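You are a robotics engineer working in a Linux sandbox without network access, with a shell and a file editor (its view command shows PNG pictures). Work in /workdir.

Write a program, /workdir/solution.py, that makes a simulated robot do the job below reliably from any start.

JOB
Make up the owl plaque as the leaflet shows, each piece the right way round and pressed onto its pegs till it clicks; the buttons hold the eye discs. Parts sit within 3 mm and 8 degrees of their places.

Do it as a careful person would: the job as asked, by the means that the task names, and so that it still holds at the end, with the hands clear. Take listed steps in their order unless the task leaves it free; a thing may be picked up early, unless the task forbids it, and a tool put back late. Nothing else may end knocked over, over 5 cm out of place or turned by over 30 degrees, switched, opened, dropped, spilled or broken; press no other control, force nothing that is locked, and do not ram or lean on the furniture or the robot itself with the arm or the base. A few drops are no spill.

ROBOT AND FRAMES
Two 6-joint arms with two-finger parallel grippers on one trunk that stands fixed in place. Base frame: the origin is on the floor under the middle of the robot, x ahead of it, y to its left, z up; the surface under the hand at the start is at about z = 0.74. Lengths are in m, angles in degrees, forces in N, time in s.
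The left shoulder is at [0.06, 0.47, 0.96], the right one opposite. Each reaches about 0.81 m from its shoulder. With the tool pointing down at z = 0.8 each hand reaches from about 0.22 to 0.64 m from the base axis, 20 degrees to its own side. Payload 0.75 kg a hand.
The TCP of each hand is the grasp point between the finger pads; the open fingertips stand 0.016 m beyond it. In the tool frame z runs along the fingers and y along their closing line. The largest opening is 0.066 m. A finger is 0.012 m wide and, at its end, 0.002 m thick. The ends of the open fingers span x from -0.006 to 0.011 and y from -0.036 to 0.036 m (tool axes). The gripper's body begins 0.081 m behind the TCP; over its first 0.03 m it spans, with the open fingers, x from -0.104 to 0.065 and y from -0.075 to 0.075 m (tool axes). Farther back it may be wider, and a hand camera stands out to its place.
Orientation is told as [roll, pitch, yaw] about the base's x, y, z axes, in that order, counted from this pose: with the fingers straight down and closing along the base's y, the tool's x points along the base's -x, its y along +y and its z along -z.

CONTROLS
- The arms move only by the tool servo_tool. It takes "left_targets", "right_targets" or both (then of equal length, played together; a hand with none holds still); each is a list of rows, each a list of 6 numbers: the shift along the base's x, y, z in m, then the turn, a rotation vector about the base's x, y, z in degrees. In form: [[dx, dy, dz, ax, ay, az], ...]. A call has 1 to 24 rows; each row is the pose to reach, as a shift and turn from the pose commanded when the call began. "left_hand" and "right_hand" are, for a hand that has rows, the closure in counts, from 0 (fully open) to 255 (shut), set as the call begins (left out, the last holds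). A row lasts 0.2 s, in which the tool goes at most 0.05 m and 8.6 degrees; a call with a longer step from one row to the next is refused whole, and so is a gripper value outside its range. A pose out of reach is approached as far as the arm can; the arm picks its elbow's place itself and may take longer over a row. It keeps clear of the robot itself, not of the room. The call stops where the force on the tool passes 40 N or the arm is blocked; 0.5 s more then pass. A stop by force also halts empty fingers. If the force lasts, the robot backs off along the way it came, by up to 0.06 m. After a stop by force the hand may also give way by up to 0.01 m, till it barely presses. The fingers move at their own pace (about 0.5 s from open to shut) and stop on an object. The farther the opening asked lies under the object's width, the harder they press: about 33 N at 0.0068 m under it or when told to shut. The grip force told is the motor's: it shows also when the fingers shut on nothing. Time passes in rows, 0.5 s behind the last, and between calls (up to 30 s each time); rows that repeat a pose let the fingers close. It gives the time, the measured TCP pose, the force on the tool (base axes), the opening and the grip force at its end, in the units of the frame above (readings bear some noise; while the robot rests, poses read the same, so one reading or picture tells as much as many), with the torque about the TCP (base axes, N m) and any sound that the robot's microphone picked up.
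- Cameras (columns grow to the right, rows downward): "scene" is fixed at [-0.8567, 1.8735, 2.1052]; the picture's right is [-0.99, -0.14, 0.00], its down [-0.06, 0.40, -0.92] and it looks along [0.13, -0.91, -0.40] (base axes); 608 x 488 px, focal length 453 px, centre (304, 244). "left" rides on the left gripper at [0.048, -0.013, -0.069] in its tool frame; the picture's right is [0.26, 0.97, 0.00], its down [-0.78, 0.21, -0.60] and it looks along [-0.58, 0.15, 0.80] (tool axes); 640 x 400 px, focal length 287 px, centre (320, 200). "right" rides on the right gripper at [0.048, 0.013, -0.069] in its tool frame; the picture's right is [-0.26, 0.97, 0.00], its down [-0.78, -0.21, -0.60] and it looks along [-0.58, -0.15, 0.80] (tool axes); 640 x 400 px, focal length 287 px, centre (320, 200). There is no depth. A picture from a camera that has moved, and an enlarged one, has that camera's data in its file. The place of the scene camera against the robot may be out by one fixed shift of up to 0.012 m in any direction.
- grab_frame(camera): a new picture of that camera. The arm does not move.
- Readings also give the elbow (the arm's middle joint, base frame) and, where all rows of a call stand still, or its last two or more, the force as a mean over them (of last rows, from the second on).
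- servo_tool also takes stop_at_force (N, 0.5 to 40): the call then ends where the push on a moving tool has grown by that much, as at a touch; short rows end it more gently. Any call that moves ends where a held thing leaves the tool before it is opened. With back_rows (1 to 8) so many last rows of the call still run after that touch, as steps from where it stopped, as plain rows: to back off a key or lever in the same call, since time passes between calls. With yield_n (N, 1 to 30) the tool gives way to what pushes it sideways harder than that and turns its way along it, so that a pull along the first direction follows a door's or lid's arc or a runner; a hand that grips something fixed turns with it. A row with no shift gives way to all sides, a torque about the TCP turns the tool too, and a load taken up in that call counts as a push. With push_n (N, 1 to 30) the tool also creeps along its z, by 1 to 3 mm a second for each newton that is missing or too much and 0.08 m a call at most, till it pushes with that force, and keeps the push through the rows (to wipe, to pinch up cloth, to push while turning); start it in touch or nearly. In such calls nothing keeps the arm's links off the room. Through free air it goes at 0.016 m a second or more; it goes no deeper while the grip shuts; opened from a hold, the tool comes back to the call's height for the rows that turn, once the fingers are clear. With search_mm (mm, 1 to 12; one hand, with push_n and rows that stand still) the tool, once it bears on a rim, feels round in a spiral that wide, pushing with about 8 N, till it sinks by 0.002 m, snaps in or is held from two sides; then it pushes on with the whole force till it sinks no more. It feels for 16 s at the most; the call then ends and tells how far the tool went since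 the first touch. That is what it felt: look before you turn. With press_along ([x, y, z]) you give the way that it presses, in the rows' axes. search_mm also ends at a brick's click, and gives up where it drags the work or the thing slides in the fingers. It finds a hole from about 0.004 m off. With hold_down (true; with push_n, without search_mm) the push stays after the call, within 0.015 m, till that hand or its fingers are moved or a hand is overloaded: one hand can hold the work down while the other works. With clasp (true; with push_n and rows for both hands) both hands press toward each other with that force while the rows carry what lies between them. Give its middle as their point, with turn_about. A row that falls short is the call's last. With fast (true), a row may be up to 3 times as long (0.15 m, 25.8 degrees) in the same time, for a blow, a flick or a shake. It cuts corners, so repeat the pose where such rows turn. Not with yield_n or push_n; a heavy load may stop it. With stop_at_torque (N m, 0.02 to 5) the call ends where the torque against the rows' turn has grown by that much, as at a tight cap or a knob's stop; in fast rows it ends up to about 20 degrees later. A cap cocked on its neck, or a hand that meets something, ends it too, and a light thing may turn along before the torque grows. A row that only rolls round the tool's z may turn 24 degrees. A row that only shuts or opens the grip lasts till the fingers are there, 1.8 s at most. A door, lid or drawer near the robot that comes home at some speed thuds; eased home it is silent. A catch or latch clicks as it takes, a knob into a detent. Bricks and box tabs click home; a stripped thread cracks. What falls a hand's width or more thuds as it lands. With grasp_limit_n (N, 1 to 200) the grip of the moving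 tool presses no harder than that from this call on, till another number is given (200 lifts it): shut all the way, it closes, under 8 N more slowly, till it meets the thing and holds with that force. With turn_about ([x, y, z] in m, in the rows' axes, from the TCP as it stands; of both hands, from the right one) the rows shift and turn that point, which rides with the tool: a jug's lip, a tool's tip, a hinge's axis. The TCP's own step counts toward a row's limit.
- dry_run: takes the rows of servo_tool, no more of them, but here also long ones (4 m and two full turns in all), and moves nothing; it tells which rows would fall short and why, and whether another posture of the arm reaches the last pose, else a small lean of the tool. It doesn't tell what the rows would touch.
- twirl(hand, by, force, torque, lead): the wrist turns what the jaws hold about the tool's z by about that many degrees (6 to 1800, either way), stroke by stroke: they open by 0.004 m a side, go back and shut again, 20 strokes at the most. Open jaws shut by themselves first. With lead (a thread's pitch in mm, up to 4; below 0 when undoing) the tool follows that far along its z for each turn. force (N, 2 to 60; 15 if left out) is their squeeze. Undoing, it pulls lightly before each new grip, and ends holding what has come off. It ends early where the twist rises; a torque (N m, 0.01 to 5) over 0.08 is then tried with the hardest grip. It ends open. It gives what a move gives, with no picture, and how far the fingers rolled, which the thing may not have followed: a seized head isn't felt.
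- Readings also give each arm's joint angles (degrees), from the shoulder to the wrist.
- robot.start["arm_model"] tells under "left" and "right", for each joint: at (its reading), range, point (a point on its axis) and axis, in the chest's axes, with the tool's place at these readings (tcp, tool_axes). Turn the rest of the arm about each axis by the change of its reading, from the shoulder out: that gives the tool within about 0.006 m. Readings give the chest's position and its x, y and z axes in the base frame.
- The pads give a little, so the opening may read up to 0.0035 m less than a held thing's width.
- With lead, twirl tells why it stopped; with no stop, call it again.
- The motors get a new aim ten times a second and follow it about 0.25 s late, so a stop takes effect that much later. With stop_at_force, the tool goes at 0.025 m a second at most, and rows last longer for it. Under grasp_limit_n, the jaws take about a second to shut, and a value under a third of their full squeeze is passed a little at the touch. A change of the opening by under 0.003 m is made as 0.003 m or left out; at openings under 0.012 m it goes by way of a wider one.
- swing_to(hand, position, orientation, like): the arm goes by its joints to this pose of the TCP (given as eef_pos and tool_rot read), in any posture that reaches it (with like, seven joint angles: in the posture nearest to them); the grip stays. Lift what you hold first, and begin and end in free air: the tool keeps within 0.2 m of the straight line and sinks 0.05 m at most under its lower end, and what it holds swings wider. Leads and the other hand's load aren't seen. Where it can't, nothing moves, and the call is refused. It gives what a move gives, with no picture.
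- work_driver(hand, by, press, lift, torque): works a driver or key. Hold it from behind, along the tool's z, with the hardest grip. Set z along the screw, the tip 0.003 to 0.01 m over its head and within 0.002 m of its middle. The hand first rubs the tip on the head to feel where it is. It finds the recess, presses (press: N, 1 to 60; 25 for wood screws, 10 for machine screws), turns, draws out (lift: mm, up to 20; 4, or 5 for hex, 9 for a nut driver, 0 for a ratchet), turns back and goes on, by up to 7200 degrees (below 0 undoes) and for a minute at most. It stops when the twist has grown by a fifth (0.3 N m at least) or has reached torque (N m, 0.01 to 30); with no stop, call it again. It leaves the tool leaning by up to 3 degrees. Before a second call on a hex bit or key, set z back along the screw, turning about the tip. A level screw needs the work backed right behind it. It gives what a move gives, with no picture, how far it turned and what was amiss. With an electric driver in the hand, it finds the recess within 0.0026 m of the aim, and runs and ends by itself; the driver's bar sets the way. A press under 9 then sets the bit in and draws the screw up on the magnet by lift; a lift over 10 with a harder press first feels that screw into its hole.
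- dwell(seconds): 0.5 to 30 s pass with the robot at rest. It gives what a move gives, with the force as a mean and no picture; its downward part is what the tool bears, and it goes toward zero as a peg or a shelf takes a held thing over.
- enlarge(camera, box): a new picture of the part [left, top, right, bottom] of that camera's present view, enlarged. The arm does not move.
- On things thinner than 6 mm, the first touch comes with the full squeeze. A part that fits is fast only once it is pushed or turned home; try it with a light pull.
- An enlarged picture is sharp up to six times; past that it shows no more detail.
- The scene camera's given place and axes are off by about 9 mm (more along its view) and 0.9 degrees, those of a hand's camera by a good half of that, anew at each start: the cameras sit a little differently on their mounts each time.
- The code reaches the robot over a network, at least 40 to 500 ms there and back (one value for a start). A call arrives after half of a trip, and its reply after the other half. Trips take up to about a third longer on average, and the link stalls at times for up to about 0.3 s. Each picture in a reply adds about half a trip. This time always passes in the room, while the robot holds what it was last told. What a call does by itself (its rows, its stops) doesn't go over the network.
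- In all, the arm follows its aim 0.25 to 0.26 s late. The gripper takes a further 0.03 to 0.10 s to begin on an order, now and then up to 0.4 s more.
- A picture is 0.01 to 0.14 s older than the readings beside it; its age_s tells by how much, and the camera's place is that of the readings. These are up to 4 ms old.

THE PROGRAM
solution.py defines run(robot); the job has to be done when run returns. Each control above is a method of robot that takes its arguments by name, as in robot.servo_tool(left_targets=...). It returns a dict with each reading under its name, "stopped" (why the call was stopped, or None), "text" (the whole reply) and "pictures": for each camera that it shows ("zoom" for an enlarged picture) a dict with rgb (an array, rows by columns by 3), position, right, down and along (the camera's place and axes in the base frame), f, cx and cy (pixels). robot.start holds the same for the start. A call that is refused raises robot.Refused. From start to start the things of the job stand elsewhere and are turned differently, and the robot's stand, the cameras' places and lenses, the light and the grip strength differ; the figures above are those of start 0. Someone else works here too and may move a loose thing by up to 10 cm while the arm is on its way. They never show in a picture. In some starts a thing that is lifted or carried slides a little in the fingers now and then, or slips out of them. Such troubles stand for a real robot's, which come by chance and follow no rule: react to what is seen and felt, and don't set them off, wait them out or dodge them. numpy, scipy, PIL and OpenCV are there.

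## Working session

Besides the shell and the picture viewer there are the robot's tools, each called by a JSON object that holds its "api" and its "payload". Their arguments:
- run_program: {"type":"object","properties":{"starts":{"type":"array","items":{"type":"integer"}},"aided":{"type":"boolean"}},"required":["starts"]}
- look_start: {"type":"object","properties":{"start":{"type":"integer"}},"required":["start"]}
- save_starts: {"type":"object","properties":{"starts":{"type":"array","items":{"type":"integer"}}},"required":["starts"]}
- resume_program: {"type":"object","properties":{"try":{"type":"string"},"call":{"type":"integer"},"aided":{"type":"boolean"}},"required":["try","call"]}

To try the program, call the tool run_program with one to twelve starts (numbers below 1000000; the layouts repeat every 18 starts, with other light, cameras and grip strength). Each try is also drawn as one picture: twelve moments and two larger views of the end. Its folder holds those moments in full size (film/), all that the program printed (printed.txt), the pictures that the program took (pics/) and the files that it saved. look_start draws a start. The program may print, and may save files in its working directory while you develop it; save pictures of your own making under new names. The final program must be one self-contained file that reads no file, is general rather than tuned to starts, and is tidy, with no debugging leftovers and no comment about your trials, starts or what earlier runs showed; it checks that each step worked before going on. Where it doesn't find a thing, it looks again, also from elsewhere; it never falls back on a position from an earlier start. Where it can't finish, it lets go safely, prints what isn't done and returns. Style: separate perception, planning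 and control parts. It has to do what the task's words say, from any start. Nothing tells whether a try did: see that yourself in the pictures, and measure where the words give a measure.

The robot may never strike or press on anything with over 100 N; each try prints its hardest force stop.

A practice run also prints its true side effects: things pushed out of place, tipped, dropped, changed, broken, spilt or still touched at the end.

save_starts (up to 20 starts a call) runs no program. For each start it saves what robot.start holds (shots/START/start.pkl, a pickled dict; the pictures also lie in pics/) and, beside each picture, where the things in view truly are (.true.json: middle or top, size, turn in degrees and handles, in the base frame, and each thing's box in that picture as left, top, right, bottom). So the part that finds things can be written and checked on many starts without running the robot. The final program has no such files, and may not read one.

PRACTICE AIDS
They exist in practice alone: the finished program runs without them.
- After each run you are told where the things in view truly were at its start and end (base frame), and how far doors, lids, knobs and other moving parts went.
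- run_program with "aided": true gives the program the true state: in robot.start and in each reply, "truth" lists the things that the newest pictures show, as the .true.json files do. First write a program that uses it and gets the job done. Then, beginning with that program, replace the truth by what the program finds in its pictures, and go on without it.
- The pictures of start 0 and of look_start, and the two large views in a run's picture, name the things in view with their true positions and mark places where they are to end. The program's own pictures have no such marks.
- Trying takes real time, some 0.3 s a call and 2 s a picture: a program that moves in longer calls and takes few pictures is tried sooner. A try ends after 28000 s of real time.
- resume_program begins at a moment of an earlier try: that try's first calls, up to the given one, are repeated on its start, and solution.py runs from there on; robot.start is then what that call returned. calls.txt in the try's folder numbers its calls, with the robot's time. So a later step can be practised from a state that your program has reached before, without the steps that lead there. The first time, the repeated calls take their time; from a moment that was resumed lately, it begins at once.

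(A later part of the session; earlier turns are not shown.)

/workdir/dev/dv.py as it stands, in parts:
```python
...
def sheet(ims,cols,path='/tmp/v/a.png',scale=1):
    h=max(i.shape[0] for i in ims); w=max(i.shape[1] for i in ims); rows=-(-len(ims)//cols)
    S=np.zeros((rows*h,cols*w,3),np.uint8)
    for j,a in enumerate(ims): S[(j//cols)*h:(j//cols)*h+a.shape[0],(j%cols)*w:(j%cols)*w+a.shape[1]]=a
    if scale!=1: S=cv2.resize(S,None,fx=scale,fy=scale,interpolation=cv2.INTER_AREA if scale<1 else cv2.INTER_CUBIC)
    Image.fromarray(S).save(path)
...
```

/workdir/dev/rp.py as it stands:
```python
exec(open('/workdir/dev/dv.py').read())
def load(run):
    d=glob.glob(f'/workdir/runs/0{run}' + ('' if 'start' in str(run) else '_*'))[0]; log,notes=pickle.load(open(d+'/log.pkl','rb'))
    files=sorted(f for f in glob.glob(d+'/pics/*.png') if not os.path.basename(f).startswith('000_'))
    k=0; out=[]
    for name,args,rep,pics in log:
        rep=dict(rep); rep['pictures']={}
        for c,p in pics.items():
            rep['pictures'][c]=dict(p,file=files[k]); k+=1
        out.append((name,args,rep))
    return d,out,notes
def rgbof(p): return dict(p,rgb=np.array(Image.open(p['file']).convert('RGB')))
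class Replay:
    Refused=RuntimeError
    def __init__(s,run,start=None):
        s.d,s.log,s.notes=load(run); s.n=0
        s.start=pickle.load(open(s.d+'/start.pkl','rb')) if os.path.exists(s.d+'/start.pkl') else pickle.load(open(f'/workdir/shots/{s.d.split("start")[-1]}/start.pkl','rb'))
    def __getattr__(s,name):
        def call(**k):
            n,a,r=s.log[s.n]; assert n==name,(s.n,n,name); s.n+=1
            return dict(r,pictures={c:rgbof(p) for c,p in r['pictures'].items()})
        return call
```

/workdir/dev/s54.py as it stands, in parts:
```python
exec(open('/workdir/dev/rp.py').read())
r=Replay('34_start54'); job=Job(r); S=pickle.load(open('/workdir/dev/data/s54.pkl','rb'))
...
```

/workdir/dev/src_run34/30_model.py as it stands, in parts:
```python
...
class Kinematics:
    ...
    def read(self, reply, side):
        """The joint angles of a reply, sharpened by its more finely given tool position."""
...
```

{"api": "run_program", "payload": {"starts": [54,60,61,62,63,64,65,66]}}

```text
start 54: the program ran to its end; ended at 817 s after 554 calls; force stops 0; side effects: none; picture: runs/036_start54/film.png
truly, at the start (base frame, m): owl back board middle [0.296, 0.022, 0.753], turned -99.0 degrees; eye disc middle [0.455, 0.223, 0.745], turned -84.0 degrees; eye disc middle [0.427, -0.113, 0.745], turned 11.0 degrees; owl belly middle [0.337, 0.201, 0.745], turned -84.0 degrees; owl wing middle [0.443, 0.307, 0.745], turned -127.0 degrees; owl wing middle [0.34, -0.178, 0.745], turned 75.0 degrees; eye button middle [0.428, -0.336, 0.745], turned -80.0 degrees; eye button middle [0.326, -0.109, 0.745], turned 138.0 degrees; owl leaflet middle [0.622, 0.053, 0.873], turned -89.0 degrees
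truly, at the end (base frame, m): owl back board middle [0.306, 0.035, 0.753], turned -100.0 degrees; eye disc middle [0.366, 0.056, 0.754], turned -80.0 degrees; eye disc middle [0.355, -0.005, 0.754], turned 101.0 degrees; owl perch middle [0.209, 0.051, 0.755], turned -100.0 degrees; owl belly middle [0.269, 0.041, 0.755], turned -100.0 degrees; owl beak middle [0.324, 0.032, 0.755], turned -101.0 degrees; owl wing middle [0.285, 0.09, 0.755], turned -99.0 degrees; owl wing middle [0.268, -0.01, 0.755], turned -100.0 degrees; eye button middle [0.365, 0.056, 0.765], turned -67.0 degrees; ribbon reel middle [0.338, 0.585, 0.749], turned -110.0 degrees; pink mailer right inner wall middle [0.216, 0.626, 0.741], turned to 0.0 degrees (shut 90.0, open 0.0); pink mailer right wall top middle [0.216, 0.66, 0.741], turned to 0.0 degrees (shut 90.0, open 0.0); pink mailer right back ear middle [0.305, 0.704, 0.741], turned to 0.0 degrees (shut 90.0, open 0.0); pink mailer right outer wall middle [0.216, 0.695, 0.741], turned to -0.0 degrees (shut 90.0, open 0.0); pink mailer right front ear middle [0.126, 0.704, 0.741], turned to -0.0 degrees (shut 90.0, open 0.0); brass reel pin middle [0.383, -0.779, 0.777], turned 90.0 degrees
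truly, parts that move: pink mailer right inner wall turns from 90 (shut) to 0 (open) degrees: 0 at the start, 0 to 0 on the way, 0 at the end; pink mailer right wall top turns from 90 (shut) to 0 (open) degrees: 0 at the start, 0 to 0 on the way, 0 at the end; pink mailer right back ear turns from 90 (shut) to 0 (open) degrees: 0 at the start, 0 to 0 on the way, 0 at the end; pink mailer right outer wall turns from 90 (shut) to 0 (open) degrees: -0 at the start, -0 to -0 on the way, -0 at the end; pink mailer right lid wing turns from 90 (shut) to 0 (open) degrees: 0 at the start, 0 to 0 on the way, 0 at the end; pink mailer right front ear turns from 90 (shut) to 0 (open) degrees: -0 at the start, -0 to -0 on the way, -0 at the end
Trying again: the wing does not go onto its pegs.
The owl plaque is made up.

start 60: the program ran to its end; ended at 1602 s after 1385 calls; force stops 5, the hardest at 57 N; side effects: none; picture: runs/036_start60/film.png
truly, at the start (base frame, m): owl back board middle [0.495, -0.121, 0.753], turned -82.0 degrees; eye disc middle [0.603, 0.197, 0.745], turned -33.0 degrees; eye disc middle [0.515, -0.314, 0.745], turned -113.0 degrees; owl perch middle [0.379, -0.294, 0.745], turned 131.0 degrees; owl belly middle [0.477, 0.185, 0.745], turned 9.0 degrees; owl beak middle [0.415, 0.055, 0.745], turned -64.0 degrees; owl wing middle [0.349, 0.175, 0.745], turned 10.0 degrees; owl wing middle [0.407, -0.404, 0.745], turned -134.0 degrees; eye button middle [0.584, -0.317, 0.745], turned -118.0 degrees; eye button middle [0.607, -0.419, 0.745], turned 151.0 degrees; owl leaflet middle [0.732, -0.13, 0.873], turned -90.0 degrees
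truly, at the end (base frame, m): owl back board middle [0.521, -0.178, 0.753], turned 157.0 degrees; eye disc middle [0.472, -0.216, 0.754], turned -104.0 degrees; owl perch middle [0.559, -0.087, 0.755], turned 157.0 degrees; owl belly middle [0.536, -0.142, 0.755], turned 157.0 degrees; owl beak middle [0.515, -0.194, 0.755], turned 157.0 degrees; owl wing middle [0.58, -0.169, 0.755], turned 158.0 degrees; owl wing middle [0.486, -0.13, 0.755], turned 157.0 degrees; eye button middle [0.472, -0.216, 0.765], turned -12.0 degrees; pink mailer right inner wall middle [0.316, 0.476, 0.741], turned to 0.0 degrees (shut 90.0, open 0.0); pink mailer right outer wall middle [0.316, 0.545, 0.741], turned to -0.0 degrees (shut 90.0, open 0.0); ribbon reel middle [0.438, 0.435, 0.749], turned -110.0 degrees; pink mailer right back ear middle [0.405, 0.554, 0.741], turned to 0.0 degrees (shut 90.0, open 0.0); pink mailer middle [0.316, 0.67, 0.741], turned -90.0 degrees; pink mailer front wall middle [0.225, 0.67, 0.741], turned to 0.0 degrees (shut 90.0, open 0.0); pink mailer right lid wing middle [0.496, 0.565, 0.741], turned to 0.0 degrees (shut 90.0, open 0.0); pink mailer back wall middle [0.406, 0.67, 0.741], turned to -0.0 degrees (shut 90.0, open 0.0)
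truly, parts that move: pink mailer right inner wall turns from 90 (shut) to 0 (open) degrees: 0 at the start, 0 to 0 on the way, 0 at the end; pink mailer right outer wall turns from 90 (shut) to 0 (open) degrees: -0 at the start, -0 to -0 on the way, -0 at the end; pink mailer right back ear turns from 90 (shut) to 0 (open) degrees: 0 at the start, 0 to 0 on the way, 0 at the end; pink mailer right lid wing turns from 90 (shut) to 0 (open) degrees: 0 at the start, 0 to 0 on the way, 0 at the end; pink mailer right wall top turns from 90 (shut) to 0 (open) degrees: 0 at the start, 0 to 0 on the way, 0 at the end; pink mailer right front ear turns from 90 (shut) to 0 (open) degrees: -0 at the start, -0 to -0 on the way, -0 at the end; pink mailer front wall turns from 90 (shut) to 0 (open) degrees: 0 at the start, 0 to 0 on the way, 0 at the end; pink mailer back wall turns from 90 (shut) to 0 (open) degrees: -0 at the start, -0 to -0 on the way, -0 at the end
Trying again: the eye button is not at its place.
Trying again: the eye button does not go onto its pegs.
Trying again: the eye button does not go onto its pegs.
Trying again: the eye button does not go onto its pegs.
Trying again: the eye button does not go onto its pegs.
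Trying again: the eye button does not go onto its pegs.
Trying again: the eye button does not go onto its pegs.
Trying again: the eye button is not seen where it was.
Trying again: the eye button does not go onto its pegs.
Trying again: the board is not where it was.
Trying again: the eye button is not seen where it was.
Trying again: the eye button is not seen where it was.
Trying again: the eye button is not seen where it was.
Trying again: the board is not where it was.
Trying again: the eye button is not seen where it was.
Trying again: the board is not where it was.
Trying again: the eye button is not seen where it was.
Trying again: the board is not where it was.
Trying again: the right arm was stopped: stopped in row 4 (right hand): the force on the tool passed its limit at 57 N (the readings are from after the stop); the commanded pose is now the measured one.
Trying again: the right arm was stopped: stopped in row 3 (right hand): the force on the tool passed its limit at 46 N (the readings are from after the stop); the commanded pose is now the measured one.
Trying again: the right arm was stopped: stopped in row 3 (right hand): the force on the tool passed its limit at 51 N (the readings are from after the stop); the commanded pose is now the measured one.
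Trying again: the right arm was stopped: stopped in row 3 (right hand): the force on the tool passed its limit at 40 N (the readings are from after the stop); the commanded pose is now the measured one.
Giving up: too many tries have failed.
While withdrawing: the right arm was stopped: stopped in row 3 (right hand): the force on the tool passed its limit at 40 N (the readings are from after the stop); the commanded pose is now the measured one.
Not done: eye button.

start 61: the program ran to its end; ended at 585 s after 489 calls; force stops 0; side effects: none; picture: runs/036_start61/film.png
truly, at the start (base frame, m): owl back board middle [0.375, -0.07, 0.753], turned -86.0 degrees; eye disc middle [0.582, 0.22, 0.745], turned 133.0 degrees; eye disc middle [0.422, -0.252, 0.745], turned 5.0 degrees; owl belly middle [0.376, 0.085, 0.745], turned -24.0 degrees; owl beak middle [0.498, 0.081, 0.745], turned 158.0 degrees; owl wing middle [0.406, 0.177, 0.745], turned 96.0 degrees; owl wing middle [0.433, -0.318, 0.745], turned 104.0 degrees; eye button middle [0.479, -0.242, 0.745], turned -85.0 degrees; owl leaflet middle [0.653, -0.098, 0.873], turned -93.0 degrees
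truly, at the end (base frame, m): owl back board middle [0.381, -0.064, 0.753], turned -85.0 degrees; eye disc middle [0.433, -0.029, 0.754], turned 115.0 degrees; eye disc middle [0.438, -0.09, 0.754], turned -10.0 degrees; owl perch middle [0.283, -0.072, 0.755], turned -85.0 degrees; owl belly middle [0.343, -0.067, 0.755], turned -85.0 degrees; owl beak middle [0.399, -0.062, 0.755], turned -85.0 degrees; owl wing middle [0.346, -0.016, 0.755], turned -85.0 degrees; owl wing middle [0.355, -0.117, 0.755], turned -85.0 degrees; bead box middle [0.238, 0.435, 0.749], turned -82.0 degrees; pink mailer right inner wall middle [0.266, 0.526, 0.741], turned to 0.0 degrees (shut 90.0, open 0.0); ribbon reel middle [0.388, 0.485, 0.749], turned -110.0 degrees; pink mailer right wall top middle [0.266, 0.56, 0.741], turned to 0.0 degrees (shut 90.0, open 0.0); pink mailer right outer wall middle [0.266, 0.595, 0.741], turned to -0.0 degrees (shut 90.0, open 0.0); pink mailer right back ear middle [0.355, 0.604, 0.741], turned to 0.0 degrees (shut 90.0, open 0.0); pink mailer right front ear middle [0.176, 0.604, 0.741], turned to -0.0 degrees (shut 90.0, open 0.0); pink mailer right lid wing middle [0.446, 0.615, 0.741], turned to 0.0 degrees (shut 90.0, open 0.0)
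truly, parts that move: pink mailer right inner wall turns from 90 (shut) to 0 (open) degrees: 0 at the start, 0 to 0 on the way, 0 at the end; pink mailer right wall top turns from 90 (shut) to 0 (open) degrees: 0 at the start, 0 to 0 on the way, 0 at the end; pink mailer right outer wall turns from 90 (shut) to 0 (open) degrees: -0 at the start, -0 to -0 on the way, -0 at the end; pink mailer right back ear turns from 90 (shut) to 0 (open) degrees: 0 at the start, 0 to 0 on the way, 0 at the end; pink mailer right front ear turns from 90 (shut) to 0 (open) degrees: -0 at the start, -0 to -0 on the way, -0 at the end; pink mailer right lid wing turns from 90 (shut) to 0 (open) degrees: 0 at the start, 0 to 0 on the way, 0 at the end
The owl plaque is made up.

start 62: the program ran to its end; ended at 663 s after 497 calls; force stops 0; side effects: none; picture: runs/036_start62/film.png
truly, at the start (base frame, m): owl back board middle [0.446, -0.03, 0.753], turned -90.0 degrees; eye disc middle [0.464, -0.165, 0.745], turned -123.0 degrees; eye disc middle [0.493, -0.353, 0.745], turned 168.0 degrees; owl perch middle [0.344, -0.245, 0.745], turned -51.0 degrees; owl belly middle [0.358, 0.123, 0.745], turned -49.0 degrees; owl beak middle [0.382, 0.248, 0.745], turned -25.0 degrees; owl wing middle [0.474, 0.195, 0.745], turned 21.0 degrees; owl wing middle [0.421, -0.375, 0.745], turned -7.0 degrees; eye button middle [0.372, -0.146, 0.745], turned -70.0 degrees; eye button middle [0.444, -0.271, 0.745], turned -12.0 degrees; owl leaflet middle [0.703, -0.086, 0.873], turned -97.0 degrees
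truly, at the end (base frame, m): owl back board middle [0.453, -0.027, 0.753], turned -88.0 degrees; eye disc middle [0.508, -0.056, 0.754], turned 124.0 degrees; eye disc middle [0.506, 0.006, 0.754], turned -9.0 degrees; owl perch middle [0.355, -0.031, 0.755], turned -88.0 degrees; owl belly middle [0.415, -0.029, 0.755], turned -88.0 degrees; owl beak middle [0.471, -0.027, 0.755], turned -87.0 degrees; owl wing middle [0.421, 0.022, 0.755], turned -88.0 degrees; owl wing middle [0.425, -0.08, 0.755], turned -88.0 degrees; eye button middle [0.509, -0.056, 0.765], turned 93.0 degrees; bead box middle [0.288, 0.485, 0.749], turned -82.0 degrees; pink mailer right inner wall middle [0.316, 0.576, 0.741], turned to 0.0 degrees (shut 90.0, open 0.0); ribbon reel middle [0.438, 0.535, 0.749], turned -110.0 degrees
truly, parts that move: pink mailer right inner wall turns from 90 (shut) to 0 (open) degrees: 0 at the start, 0 to 0 on the way, 0 at the end; pink mailer right wall top turns from 90 (shut) to 0 (open) degrees: 0 at the start, 0 to 0 on the way, 0 at the end; pink mailer right outer wall turns from 90 (shut) to 0 (open) degrees: -0 at the start, -0 to -0 on the way, -0 at the end; pink mailer right back ear turns from 90 (shut) to 0 (open) degrees: 0 at the start, 0 to 0 on the way, 0 at the end; pink mailer right lid wing turns from 90 (shut) to 0 (open) degrees: 0 at the start, 0 to 0 on the way, 0 at the end
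The owl plaque is made up.

start 63: the program ran to its end; ended at 692 s after 406 calls; force stops 0; side effects: none; picture: runs/036_start63/film.png
truly, at the start (base frame, m): owl back board middle [0.339, -0.002, 0.753], turned -100.0 degrees; eye disc middle [0.446, 0.148, 0.745], turned 40.0 degrees; eye disc middle [0.321, -0.2, 0.745], turned 151.0 degrees; owl perch middle [0.279, -0.312, 0.745], turned -163.0 degrees; owl belly middle [0.326, 0.211, 0.745], turned 97.0 degrees; owl beak middle [0.39, 0.307, 0.745], turned 162.0 degrees; owl wing middle [0.458, 0.215, 0.745], turned 90.0 degrees; owl wing middle [0.518, -0.246, 0.745], turned 98.0 degrees; eye button middle [0.498, 0.022, 0.745], turned -17.0 degrees; eye button middle [0.539, -0.171, 0.745], turned -142.0 degrees; owl leaflet middle [0.626, 0.118, 0.873], turned -90.0 degrees; bead box middle [0.188, 0.535, 0.749], turned -82.0 degrees; ribbon reel middle [0.338, 0.585, 0.749], turned -110.0 degrees
truly, at the end (base frame, m): owl back board middle [0.372, -0.002, 0.753], turned -101.0 degrees; eye disc middle [0.432, 0.019, 0.754], turned -71.0 degrees; eye disc middle [0.42, -0.043, 0.754], turned 20.0 degrees; owl perch middle [0.276, 0.017, 0.755], turned -101.0 degrees; owl belly middle [0.334, 0.006, 0.755], turned -101.0 degrees; owl beak middle [0.39, -0.005, 0.755], turned -101.0 degrees; owl wing middle [0.352, 0.054, 0.755], turned -101.0 degrees; owl wing middle [0.332, -0.046, 0.755], turned -101.0 degrees; eye button middle [0.432, 0.018, 0.765], turned -4.0 degrees; eye button middle [0.42, -0.043, 0.765], turned -117.0 degrees; ribbon reel middle [0.338, 0.585, 0.749], turned -110.0 degrees; bead box middle [0.188, 0.535, 0.749], turned -82.0 degrees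; pink mailer right inner wall middle [0.216, 0.626, 0.741], turned to 0.0 degrees (shut 90.0, open 0.0); pink mailer right wall top middle [0.216, 0.66, 0.741], turned to 0.0 degrees (shut 90.0, open 0.0); pink mailer right back ear middle [0.305, 0.704, 0.741], turned to 0.0 degrees (shut 90.0, open 0.0); pink mailer right outer wall middle [0.216, 0.695, 0.741], turned to -0.0 degrees (shut 90.0, open 0.0)
truly, parts that move: pink mailer right inner wall turns from 90 (shut) to 0 (open) degrees: 0 at the start, 0 to 0 on the way, 0 at the end; pink mailer right wall top turns from 90 (shut) to 0 (open) degrees: 0 at the start, 0 to 0 on the way, 0 at the end; pink mailer right back ear turns from 90 (shut) to 0 (open) degrees: 0 at the start, 0 to 0 on the way, 0 at the end; pink mailer right outer wall turns from 90 (shut) to 0 (open) degrees: -0 at the start, -0 to -0 on the way, -0 at the end; pink mailer right lid wing turns from 90 (shut) to 0 (open) degrees: 0 at the start, 0 to 0 on the way, 0 at the end; pink mailer right front ear turns from 90 (shut) to 0 (open) degrees: -0 at the start, -0 to -0 on the way, -0 at the end; pink mailer back wall turns from 90 (shut) to 0 (open) degrees: -0 at the start, -0 to -0 on the way, -0 at the end
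The owl plaque is made up.

start 64: the program ran to its end; ended at 757 s after 532 calls; force stops 0; side effects: none; picture: runs/036_start64/film.png
truly, at the start (base frame, m): owl back board middle [0.396, -0.13, 0.753], turned -90.0 degrees; eye disc middle [0.453, 0.073, 0.745], turned -121.0 degrees; eye disc middle [0.288, -0.436, 0.745], turned -31.0 degrees; owl perch middle [0.479, -0.372, 0.745], turned -171.0 degrees; owl belly middle [0.263, 0.058, 0.745], turned 32.0 degrees; owl beak middle [0.548, -0.131, 0.745], turned 34.0 degrees; owl wing middle [0.586, 0.149, 0.745], turned 143.0 degrees; owl wing middle [0.29, -0.267, 0.745], turned 110.0 degrees; eye button middle [0.393, -0.26, 0.745], turned 82.0 degrees; eye button middle [0.471, -0.251, 0.745], turned 61.0 degrees; owl leaflet middle [0.682, -0.13, 0.873], turned -90.0 degrees
truly, at the end (base frame, m): owl back board middle [0.41, -0.117, 0.753], turned -90.0 degrees; eye disc middle [0.465, -0.148, 0.754], turned 175.0 degrees; eye disc middle [0.465, -0.086, 0.754], turned -125.0 degrees; owl perch middle [0.312, -0.117, 0.755], turned -90.0 degrees; owl belly middle [0.372, -0.117, 0.755], turned -90.0 degrees; owl beak middle [0.428, -0.117, 0.755], turned -88.0 degrees; owl wing middle [0.38, -0.168, 0.755], turned -90.0 degrees; owl wing middle [0.379, -0.066, 0.755], turned -90.0 degrees; eye button middle [0.465, -0.148, 0.765], turned 94.0 degrees; eye button middle [0.464, -0.086, 0.765], turned -50.0 degrees; pink mailer right inner wall middle [0.266, 0.476, 0.741], turned to 0.0 degrees (shut 90.0, open 0.0); bead box middle [0.238, 0.385, 0.749], turned -82.0 degrees; ribbon reel middle [0.388, 0.435, 0.749], turned -110.0 degrees; pink mailer right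 outer wall middle [0.266, 0.545, 0.741], turned to -0.0 degrees (shut 90.0, open 0.0); pink mailer right back ear middle [0.355, 0.554, 0.741], turned to 0.0 degrees (shut 90.0, open 0.0); pink mailer right lid wing middle [0.446, 0.565, 0.741], turned to 0.0 degrees (shut 90.0, open 0.0)
truly, parts that move: pink mailer right inner wall turns from 90 (shut) to 0 (open) degrees: 0 at the start, 0 to 0 on the way, 0 at the end; pink mailer right wall top turns from 90 (shut) to 0 (open) degrees: 0 at the start, 0 to 0 on the way, 0 at the end; pink mailer right outer wall turns from 90 (shut) to 0 (open) degrees: -0 at the start, -0 to -0 on the way, -0 at the end; pink mailer right back ear turns from 90 (shut) to 0 (open) degrees: 0 at the start, 0 to 0 on the way, 0 at the end; pink mailer right front ear turns from 90 (shut) to 0 (open) degrees: -0 at the start, -0 to -0 on the way, -0 at the end; pink mailer right lid wing turns from 90 (shut) to 0 (open) degrees: 0 at the start, 0 to 0 on the way, 0 at the end; pink mailer back wall turns from 90 (shut) to 0 (open) degrees: -0 at the start, -0 to -0 on the way, -0 at the end
Trying again: the beak is not at its place.
Trying again: the eye button is not seen where it was.
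The owl plaque is made up.

start 65: the program ran to its end; ended at 759 s after 505 calls; force stops 0; side effects: none; picture: runs/036_start65/film.png
truly, at the start (base frame, m): owl back board middle [0.41, -0.027, 0.753], turned 105.0 degrees; eye disc middle [0.581, -0.229, 0.745], turned 80.0 degrees; eye disc middle [0.326, -0.25, 0.745], turned -157.0 degrees; owl perch middle [0.382, -0.376, 0.745], turned 50.0 degrees; owl belly middle [0.484, 0.208, 0.745], turned 84.0 degrees; owl beak middle [0.397, 0.23, 0.745], turned 127.0 degrees; owl wing middle [0.566, 0.145, 0.745], turned 13.0 degrees; owl wing middle [0.486, -0.288, 0.745], turned -159.0 degrees; eye button middle [0.585, -0.091, 0.745], turned -30.0 degrees; eye button middle [0.411, -0.259, 0.745], turned -84.0 degrees; owl leaflet middle [0.732, -0.08, 0.873], turned -90.0 degrees; bead box middle [0.288, 0.435, 0.749], turned -82.0 degrees
truly, at the end (base frame, m): owl back board middle [0.422, -0.018, 0.753], turned 103.0 degrees; eye disc middle [0.362, -0.001, 0.754], turned 94.0 degrees; eye disc middle [0.376, -0.061, 0.754], turned -144.0 degrees; owl perch middle [0.518, 0.005, 0.755], turned 104.0 degrees; owl belly middle [0.46, -0.009, 0.755], turned 103.0 degrees; owl beak middle [0.405, -0.023, 0.755], turned 103.0 degrees; owl wing middle [0.44, 0.038, 0.755], turned 103.0 degrees; owl wing middle [0.464, -0.061, 0.755], turned 103.0 degrees; eye button middle [0.362, -0.001, 0.765], turned -62.0 degrees; eye button middle [0.376, -0.061, 0.765], turned -79.0 degrees; bead box middle [0.288, 0.435, 0.749], turned -82.0 degrees; pink mailer right inner wall middle [0.316, 0.526, 0.741], turned to 0.0 degrees (shut 90.0, open 0.0); pink mailer right wall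 top middle [0.316, 0.56, 0.741], turned to 0.0 degrees (shut 90.0, open 0.0); ribbon reel middle [0.438, 0.485, 0.749], turned -110.0 degrees; pink mailer right outer wall middle [0.316, 0.595, 0.741], turned to -0.0 degrees (shut 90.0, open 0.0); pink mailer right front ear middle [0.226, 0.604, 0.741], turned to -0.0 degrees (shut 90.0, open 0.0)
truly, parts that move: pink mailer right inner wall turns from 90 (shut) to 0 (open) degrees: 0 at the start, 0 to 0 on the way, 0 at the end; pink mailer right wall top turns from 90 (shut) to 0 (open) degrees: 0 at the start, 0 to 0 on the way, 0 at the end; pink mailer right outer wall turns from 90 (shut) to 0 (open) degrees: -0 at the start, -0 to -0 on the way, -0 at the end; pink mailer right front ear turns from 90 (shut) to 0 (open) degrees: -0 at the start, -0 to -0 on the way, -0 at the end; pink mailer right back ear turns from 90 (shut) to 0 (open) degrees: 0 at the start, 0 to 0 on the way, 0 at the end; pink mailer right lid wing turns from 90 (shut) to 0 (open) degrees: 0 at the start, 0 to 0 on the way, 0 at the end
The owl plaque is made up.

start 66: the program ran to its end; ended at 847 s after 559 calls; force stops 0; side effects: none; picture: runs/036_start66/film.png
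truly, at the start (base frame, m): owl back board middle [0.361, -0.096, 0.753], turned -81.0 degrees; eye disc middle [0.452, 0.059, 0.745], turned 95.0 degrees; eye disc middle [0.45, -0.242, 0.745], turned -56.0 degrees; owl perch middle [0.28, -0.373, 0.745], turned 72.0 degrees; owl belly middle [0.349, 0.12, 0.745], turned 129.0 degrees; owl beak middle [0.508, 0.044, 0.745], turned 12.0 degrees; owl wing middle [0.485, 0.199, 0.745], turned -33.0 degrees; owl wing middle [0.492, -0.357, 0.745], turned -148.0 degrees; eye button middle [0.37, -0.358, 0.745], turned -14.0 degrees; eye button middle [0.528, -0.079, 0.745], turned 15.0 degrees; owl leaflet middle [0.668, -0.077, 0.873], turned -91.0 degrees
truly, at the end (base frame, m): owl back board middle [0.372, -0.085, 0.753], turned -79.0 degrees; eye disc middle [0.42, -0.044, 0.754], turned 127.0 degrees; eye disc middle [0.43, -0.105, 0.754], turned -62.0 degrees; owl perch middle [0.275, -0.103, 0.755], turned 101.0 degrees; owl belly middle [0.334, -0.092, 0.755], turned -79.0 degrees; owl beak middle [0.389, -0.082, 0.755], turned -79.0 degrees; owl wing middle [0.332, -0.04, 0.755], turned -79.0 degrees; owl wing middle [0.351, -0.141, 0.755], turned -79.0 degrees; bead box middle [0.238, 0.435, 0.749], turned -82.0 degrees; pink mailer right inner wall middle [0.266, 0.526, 0.741], turned to 0.0 degrees (shut 90.0, open 0.0); ribbon reel middle [0.388, 0.485, 0.749], turned -110.0 degrees; pink mailer right wall top middle [0.266, 0.56, 0.741], turned to 0.0 degrees (shut 90.0, open 0.0); pink mailer right outer wall middle [0.266, 0.595, 0.741], turned to -0.0 degrees (shut 90.0, open 0.0); pink mailer right back ear middle [0.355, 0.604, 0.741], turned to 0.0 degrees (shut 90.0, open 0.0); pink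 mailer right front ear middle [0.176, 0.604, 0.741], turned to -0.0 degrees (shut 90.0, open 0.0); pink mailer right lid wing middle [0.446, 0.615, 0.741], turned to 0.0 degrees (shut 90.0, open 0.0)
truly, parts that move: pink mailer right inner wall turns from 90 (shut) to 0 (open) degrees: 0 at the start, 0 to 0 on the way, 0 at the end; pink mailer right wall top turns from 90 (shut) to 0 (open) degrees: 0 at the start, 0 to 0 on the way, 0 at the end; pink mailer right outer wall turns from 90 (shut) to 0 (open) degrees: -0 at the start, -0 to -0 on the way, -0 at the end; pink mailer right back ear turns from 90 (shut) to 0 (open) degrees: 0 at the start, 0 to 0 on the way, 0 at the end; pink mailer right lid wing turns from 90 (shut) to 0 (open) degrees: 0 at the start, 0 to 0 on the way, 0 at the end; pink mailer right front ear turns from 90 (shut) to 0 (open) degrees: -0 at the start, -0 to -0 on the way, -0 at the end
Trying again: the perch is not at its place.
Trying again: the eye button does not go onto its pegs.
The owl plaque is made up.
```

```bash
cd /workdir && cp -r dev/src dev/src_run36; grep "MOVE beak" runs/036_start54/log.txt; n=$(grep -n "MOVE eye button" runs/036_start60/log.txt | head -1 | cut -d: -f1); tail -n +$n runs/036_start60/log.txt | grep -v "grip \|bear" | cut -c1-165 | head -120
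```

```text
[170] === MOVE beak left tilt 24 rock 0.0 cost 3.95 DRAG (0.2298 0.1731 0.7400 yaw 36.4 tilt 0.0) clock None
[192] === MOVE beak left tilt -8 rock 0.0 cost 0.54  clock None
[392] === MOVE eye button right tilt 8 rock 0.0 cost 0.75  clock None
[395] piece eye button (0.6019 -0.4339 0.7400 yaw -101.1 tilt 0.0)  [[0.55, -0.99]] seen 0.97 agr 0.92 tipz 49.8
[398] piece eye button (0.6016 -0.4339 0.7400 yaw -105.1 tilt 0.0)  [[0.52, -1.11]] seen 0.84 agr 0.90 tipz 17.8
[403] piece eye button (0.6016 -0.4340 0.7400 yaw -102.5 tilt 0.0)  [[0.49, -1.19]] seen 0.84 agr 0.87 tipz 2.4
[407] held True [-0.39 -0.5  -0.03  0.23  0.22 -0.  ] 
[407] board True (0.4941 -0.1278 0.7400 yaw 5.8 tilt 0.0) seen 0.28 agr 0.96 tipz 48.9
[409] held True [-0.34 -0.45 -0.01  0.38  0.03 -0.  ] 
[409] board True (0.4941 -0.1279 0.7400 yaw 5.9 tilt 0.0) seen 0.29 agr 0.96 tipz 35.8
[419] sink to 8.2 off [-2.75 -1.39 -8.24 -0.53  0.73  0.03] F [ 3.5  2.6 11.9]
[422] held True [-0.3  -0.44  0.03  0.3  -0.29 -0.  ] 
[422] board True (0.4950 -0.1274 0.7400 yaw 6.1 tilt 0.0) seen 0.28 agr 0.94 tipz 34.2
[428] sink to 8.7 off [-2.97 -1.46 -8.75 -0.48  0.81  0.08] F [5.6 3.5 9.6]
[431] held True [-0.36 -0.43  0.    0.32 -0.16 -0.  ] 
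[431] board True (0.4953 -0.1274 0.7400 yaw 6.2 tilt 0.0) seen 0.30 agr 0.97 tipz 51.1
[433] held True [-0.34 -0.42  0.    0.35 -0.19 -0.  ] 
[433] board True (0.4952 -0.1274 0.7400 yaw 6.2 tilt 0.0) seen 0.29 agr 0.96 tipz 39.5
[442] sink to 8.6 off [-2.1  -2.   -8.64 -0.57  0.77 -0.07] F [6.7 4.  9. ]
[445] held True [-0.35 -0.46  0.01  0.31 -0.25 -0.  ] 
[445] board True (0.4952 -0.1278 0.7400 yaw 6.2 tilt 0.0) seen 0.29 agr 0.96 tipz 37.8
[453] sink to 8.3 off [-2.75 -1.44 -8.33 -0.55  0.74 -0.05] F [-6.3 -4.5  8.6]
[456] held True [-0.37 -0.45  0.    0.3  -0.15 -0.  ] 
[456] board True (0.4953 -0.1276 0.7400 yaw 6.2 tilt 0.0) seen 0.29 agr 0.95 tipz 50.1
[458] held True [-0.35 -0.42  0.02  0.35 -0.23 -0.  ] 
[458] board True (0.4954 -0.1276 0.7400 yaw 6.1 tilt 0.0) seen 0.31 agr 0.96 tipz 39.8
[465] sink to 3.1 off [-0.52 -0.43 -3.07 -0.15  0.17 -0.  ] F [-10.1  -7.6   5.8]
[465] THREADED eye button bias [-0.27  0.41  1.09  0.13 -0.19  0.  ]
[468] board True (0.4955 -0.1282 0.7400 yaw 6.1 tilt 0.0) seen 0.29 agr 0.96 tipz 46.3
[468] seated eye button False
Trying again: the eye button is not at its place.
[471] === MOVE eye button right tilt -8 rock 0.0 cost 0.88  clock 584.2
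[474] piece eye button (0.5820 -0.3306 0.7400 yaw 1.8 tilt 0.0)  [[0.37, -1.02]] seen 0.93 agr 0.92 tipz 51.0
[476] piece eye button (0.5821 -0.3305 0.7400 yaw -2.2 tilt 0.0)  [[0.16, -1.12]] seen 0.99 agr 0.92 tipz 18.2
[478] piece eye button (0.5823 -0.3307 0.7400 yaw -1.8 tilt 0.0)  [[0.08, -1.09]] seen 0.94 agr 0.84 tipz 3.0
[482] held True [ 1.08 -0.71  0.21 -0.18 -0.69  0.  ] 
[482] board True (0.4956 -0.1269 0.7400 yaw 6.1 tilt 0.0) seen 0.17 agr 0.95 tipz 52.3
[484] held True [ 1.06 -0.71  0.22 -0.15 -0.81  0.  ] 
[484] board True (0.4956 -0.1269 0.7400 yaw 6.2 tilt 0.0) seen 0.14 agr 0.93 tipz 39.8
  [490] servo_tool stopped=None ['heard: snap']
[492] sink to 11.9 off [ -2.52   1.47 -11.87  -0.05   0.31   0.36] F [-9.  -7.2 13.1]
[495] held True [ 1.09 -0.69  0.23 -0.1  -0.89 -0.  ] 
[495] board True (0.4959 -0.1263 0.7400 yaw 6.1 tilt 0.0) seen 0.13 agr 0.95 tipz 34.3
[503] sink to 12.0 off [ -2.48  -0.51 -11.95  -0.29   0.58   0.04] F [-0.3  0.7 11.1]
[506] held True [ 1.08 -0.72  0.23 -0.24 -0.8   0.  ] 
[506] board True (0.4971 -0.1256 0.7400 yaw 6.3 tilt 0.0) seen 0.15 agr 0.96 tipz 45.6
[508] held True [ 1.08 -0.71  0.23 -0.25 -0.83  0.  ] 
[508] board True (0.4969 -0.1255 0.7400 yaw 6.3 tilt 0.0) seen 0.14 agr 0.95 tipz 40.0
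[513] sink to 11.9 off [ -2.49  -1.53 -11.95  -0.5    0.69  -0.09] F [ 0.7 -0.3 11.1]
[516] held True [ 1.1  -0.72  0.21 -0.16 -0.62 -0.  ] 
[516] board True (0.4979 -0.1249 0.7400 yaw 6.3 tilt 0.0) seen 0.14 agr 0.95 tipz 32.4
[521] sink to 11.7 off [ -2.58  -0.96 -11.74  -0.51   0.62   0.1 ] F [ 4.6  2.7 12.2]
[524] held True [ 1.13 -0.73  0.19 -0.29 -0.49  0.  ] 
[524] board True (0.4980 -0.1248 0.7400 yaw 6.4 tilt 0.0) seen 0.16 agr 0.96 tipz 50.0
[526] held True [ 1.11 -0.74  0.2  -0.27 -0.51  0.  ] 
[526] board True (0.4981 -0.1246 0.7400 yaw 6.4 tilt 0.0) seen 0.14 agr 0.95 tipz 40.2
[531] sink to 11.8 off [ -2.8   -0.38 -11.78  -0.34   0.54   0.03] F [-11.1  -8.6   9.4]
[534] held True [ 1.13 -0.72  0.19 -0.18 -0.42  0.  ] 
[534] board True (0.4983 -0.1245 0.7400 yaw 6.4 tilt 0.0) seen 0.13 agr 0.95 tipz 36.3
[540] sink to 11.7 off [ -2.56  -0.55 -11.67  -0.32   0.47   0.05] F [-1.2 -1.  11.2]
[543] held True [ 1.14 -0.72  0.2  -0.29 -0.58  0.  ] 
[543] board True (0.4989 -0.1241 0.7400 yaw 6.5 tilt 0.0) seen 0.15 agr 0.96 tipz 48.0
[545] held True [ 1.12 -0.74  0.2  -0.35 -0.6   0.  ] 
[545] board True (0.4989 -0.1241 0.7400 yaw 6.5 tilt 0.0) seen 0.14 agr 0.95 tipz 42.0
[551] sink to 12.0 off [ -1.52  -0.96 -11.99  -0.28   0.51   0.15] F [ 1.2  1.8 12.2]
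Trying again: the eye button does not go onto its pegs.
[556] held True [ 1.12 -0.69  0.2  -0.17 -0.54  0.  ] 
[556] board True (0.5006 -0.1238 0.7400 yaw 7.3 tilt 0.0) seen 0.08 agr 0.99 tipz 54.8
[560] sink to 0.7 off [-0.51 -0.3  -0.68 -0.08  0.14 -0.16] F [ 1.2 -0.9  3. ]
[562] === MOVE eye button right tilt 16 rock 0.0 cost 0.87  clock 666.0
[565] piece eye button (0.5287 -0.2504 0.7400 yaw -75.2 tilt 0.0)  [[0.51, -0.77]] seen 1.00 agr 0.98 tipz 52.0
[567] piece eye button (0.5288 -0.2505 0.7400 yaw -75.3 tilt 0.0)  [[0.5, -0.92]] seen 0.99 agr 1.00 tipz 18.5
[569] piece eye button (0.5288 -0.2506 0.7400 yaw -75.5 tilt 0.0)  [[0.5, -0.96]] seen 0.94 agr 0.98 tipz 4.0
[573] held True [-0.57 -0.51 -0.02  0.16  0.05  0.  ] 
[573] board True (0.5006 -0.1246 0.7400 yaw 6.8 tilt 0.0) seen 0.33 agr 0.97 tipz 52.9
[575] held True [-0.57 -0.55 -0.04  0.08  0.1  -0.  ] 
[575] board True (0.5006 -0.1248 0.7400 yaw 6.9 tilt 0.0) seen 0.30 agr 0.95 tipz 37.1
[579] sink to 12.7 off [ -1.31  -0.11 -12.66  -0.04   0.19   0.04] F [-6.3 -5.2  9.9]
[582] held True [-0.55 -0.54  0.    0.11 -0.02  0.  ] 
[582] board True (0.5013 -0.1247 0.7400 yaw 7.0 tilt 0.0) seen 0.29 agr 0.95 tipz 33.8
[587] sink to 12.3 off [ -3.17  -2.15 -12.27  -0.57   0.72   0.03] F [ 0.2 -0.3  8.7]
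[590] held True [-0.54 -0.5   0.07  0.15 -0.32 -0.  ] 
[590] board True (0.5024 -0.1240 0.7400 yaw 7.2 tilt 0.0) seen 0.31 agr 0.97 tipz 49.4
[592] held True [-0.61 -0.54 -0.02  0.06 -0.05  0.  ] 
[592] board True (0.5024 -0.1241 0.7400 yaw 7.2 tilt 0.0) seen 0.32 agr 0.96 tipz 40.3
[596] sink to 12.5 off [ -2.4   -1.69 -12.54  -0.42   0.58   0.08] F [-0.1 -0.2  7.6]
[599] held True [-0.59 -0.54 -0.01  0.06 -0.06  0.  ] 
[599] board True (0.5026 -0.1242 0.7400 yaw 7.2 tilt 0.0) seen 0.30 agr 0.95 tipz 34.6
[607] sink to 12.5 off [ -2.79  -2.01 -12.45  -0.46   0.67   0.01] F [0.1 0.1 8.8]
[610] held True [-0.55 -0.54  0.04  0.15 -0.22 -0.  ] 
[610] board True (0.5031 -0.1239 0.7400 yaw 7.3 tilt 0.0) seen 0.32 agr 0.96 tipz 52.6
[612] held True [-0.6  -0.58 -0.01  0.06 -0.04 -0.  ] 
[612] board True (0.5032 -0.1239 0.7400 yaw 7.3 tilt 0.0) seen 0.31 agr 0.96 tipz 40.0
[616] sink to 12.6 off [ -1.42  -1.12 -12.61  -0.44   0.29  -0.12] F [-9.5 -5.3  9.2]
[619] held True [-0.59 -0.58 -0.    0.06 -0.04  0.  ] 
[619] board True (0.5033 -0.1240 0.7400 yaw 7.4 tilt 0.0) seen 0.30 agr 0.95 tipz 35.7
[624] sink to 12.6 off [ -1.76  -0.98 -12.6   -0.25   0.52  -0.12] F [1.5 0.6 9.5]
[627] held True [-0.53 -0.54  0.03  0.18 -0.14  0.  ] 
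[627] board True (0.5039 -0.1238 0.7400 yaw 7.5 tilt 0.0) seen 0.31 agr 0.95 tipz 48.1
[629] held True [-0.59 -0.57 -0.01  0.09  0.05  0.  ] 
[629] board True (0.5039 -0.1238 0.7400 yaw 7.5 tilt 0.0) seen 0.32 agr 0.96 tipz 41.2
[636] sink to 12.7 off [  0.06  -2.01 -12.66  -0.05   0.25  -0.15] F [-3.9 -2.   9.3]
Trying again: the eye button does not go onto its pegs.
[641] held True [-0.51 -0.55  0.04  0.14 -0.06 -0.  ] 
[641] board True (0.5048 -0.1231 0.7400 yaw 7.1 tilt 0.0) seen 0.12 agr 0.99 tipz 52.9
[645] sink to 1.6 off [-1.03 -0.11 -1.63  0.01  0.18  0.14] F [1.4 0.  2.3]
[647] === MOVE eye button right tilt -16 rock 0.0 cost 1.15  clock 743.1
[650] piece eye button (0.5320 -0.2502 0.7400 yaw -8.1 tilt 0.0)  [[0.21, -0.84]] seen 0.94 agr 0.92 tipz 54.9
[652] piece eye button (0.5324 -0.2504 0.7400 yaw -7.2 tilt 0.0)  [[0.06, -0.86]] seen 0.90 agr 0.92 tipz 18.6
[654] piece eye button (0.5324 -0.2505 0.7400 yaw -7.3 tilt 0.0)  [[0.12, -0.79]] seen 0.83 agr 0.89 tipz 4.4
[658] held True [ 0.34 -0.65  0.06 -0.19 -0.51 -0.  ] 
[658] board True (0.5044 -0.1230 0.7400 yaw 7.4 tilt 0.0) seen 0.16 agr 0.95 tipz 51.4
[660] held True [ 0.31 -0.65  0.07 -0.22 -0.53  0.  ] 
[660] board True (0.5044 -0.1230 0.7400 yaw 7.4 tilt 0.0) seen 0.13 agr 0.93 tipz 37.2
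[664] sink to 12.5 off [ -2.44  -0.44 -12.55  -0.17   0.46  -0.11] F [-3.  -2.1  8.5]
[667] held True [ 0.35 -0.64  0.06 -0.14 -0.41  0.  ] 
[667] board True (0.5047 -0.1225 0.7400 yaw 7.3 tilt 0.0) seen 0.13 agr 0.96 tipz 34.1
[672] sink to 12.2 off [ -2.5    0.19 -12.18  -0.15   0.51  -0.08] F [-5.9 -5.3  9.8]
[675] held True [ 0.34 -0.64  0.06 -0.16 -0.48 -0.  ] 
[675] board True (0.5049 -0.1226 0.7400 yaw 7.6 tilt 0.0) seen 0.17 agr 0.97 tipz 51.8
[677] held True [ 0.27 -0.6   0.03  0.04 -0.23  0.  ] 
[677] board True (0.5050 -0.1227 0.7400 yaw 7.6 tilt 0.0) seen 0.13 agr 0.94 tipz 39.4
```

View /workdir/runs/036_start60/film.png

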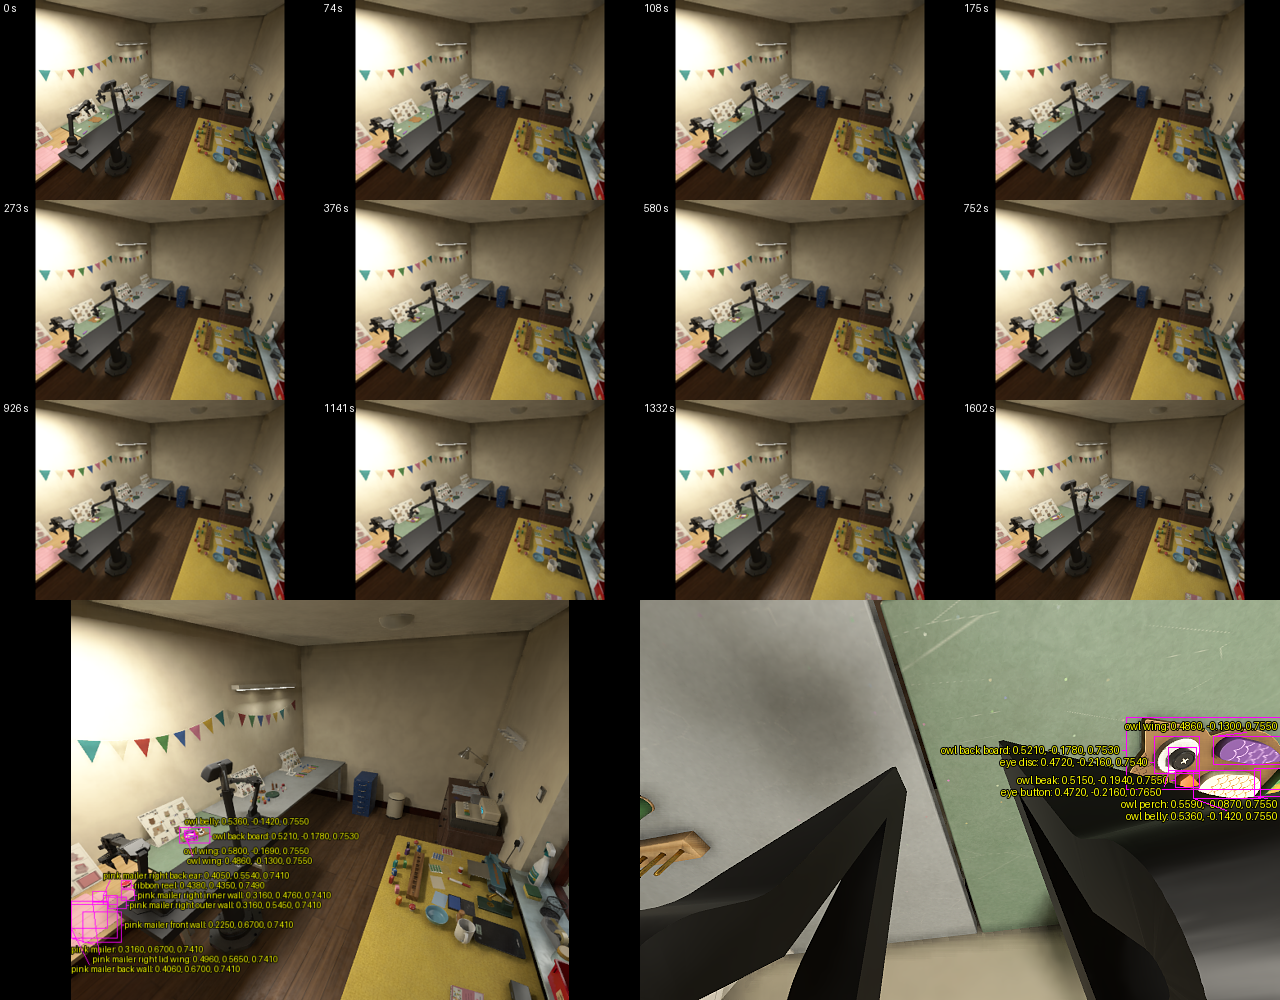

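```bash
cd /workdir && grep -H "seated .* False" runs/03*/log.txt | cut -c1-100; cat > dev/pics.py <<'E'
exec(open('/workdir/dev/rp.py').read())
ims=[]
for a in sys.argv[1:]:
    run,n=a.split(':'); d,log,notes=load(run); p=next(iter(log[int(n)-1][2]['pictures'].values())); im=rgbof(p)['rgb'][:270,100:540].copy()
    cv2.putText(im,a,(5,20),0,.6,(255,255,0),2); ims.append(im)
sheet(ims,3)
E
python dev/pics.py $(grep -H "seated .* False" runs/03[46]*/log.txt | sed -E 's|runs/0([0-9]+_start[0-9]+)/log.txt:\[([0-9]+)\].*|\1:\2|')
```

```text
runs/030_start12/log.txt:[521] seated eye button False
runs/033_start2/log.txt:[417] seated beak False
runs/034_start56/log.txt:[174] seated beak False
runs/034_start57/log.txt:[202] seated beak False
runs/036_start60/log.txt:[468] seated eye button False
runs/036_start64/log.txt:[196] seated beak False
runs/036_start66/log.txt:[67] seated perch False
```

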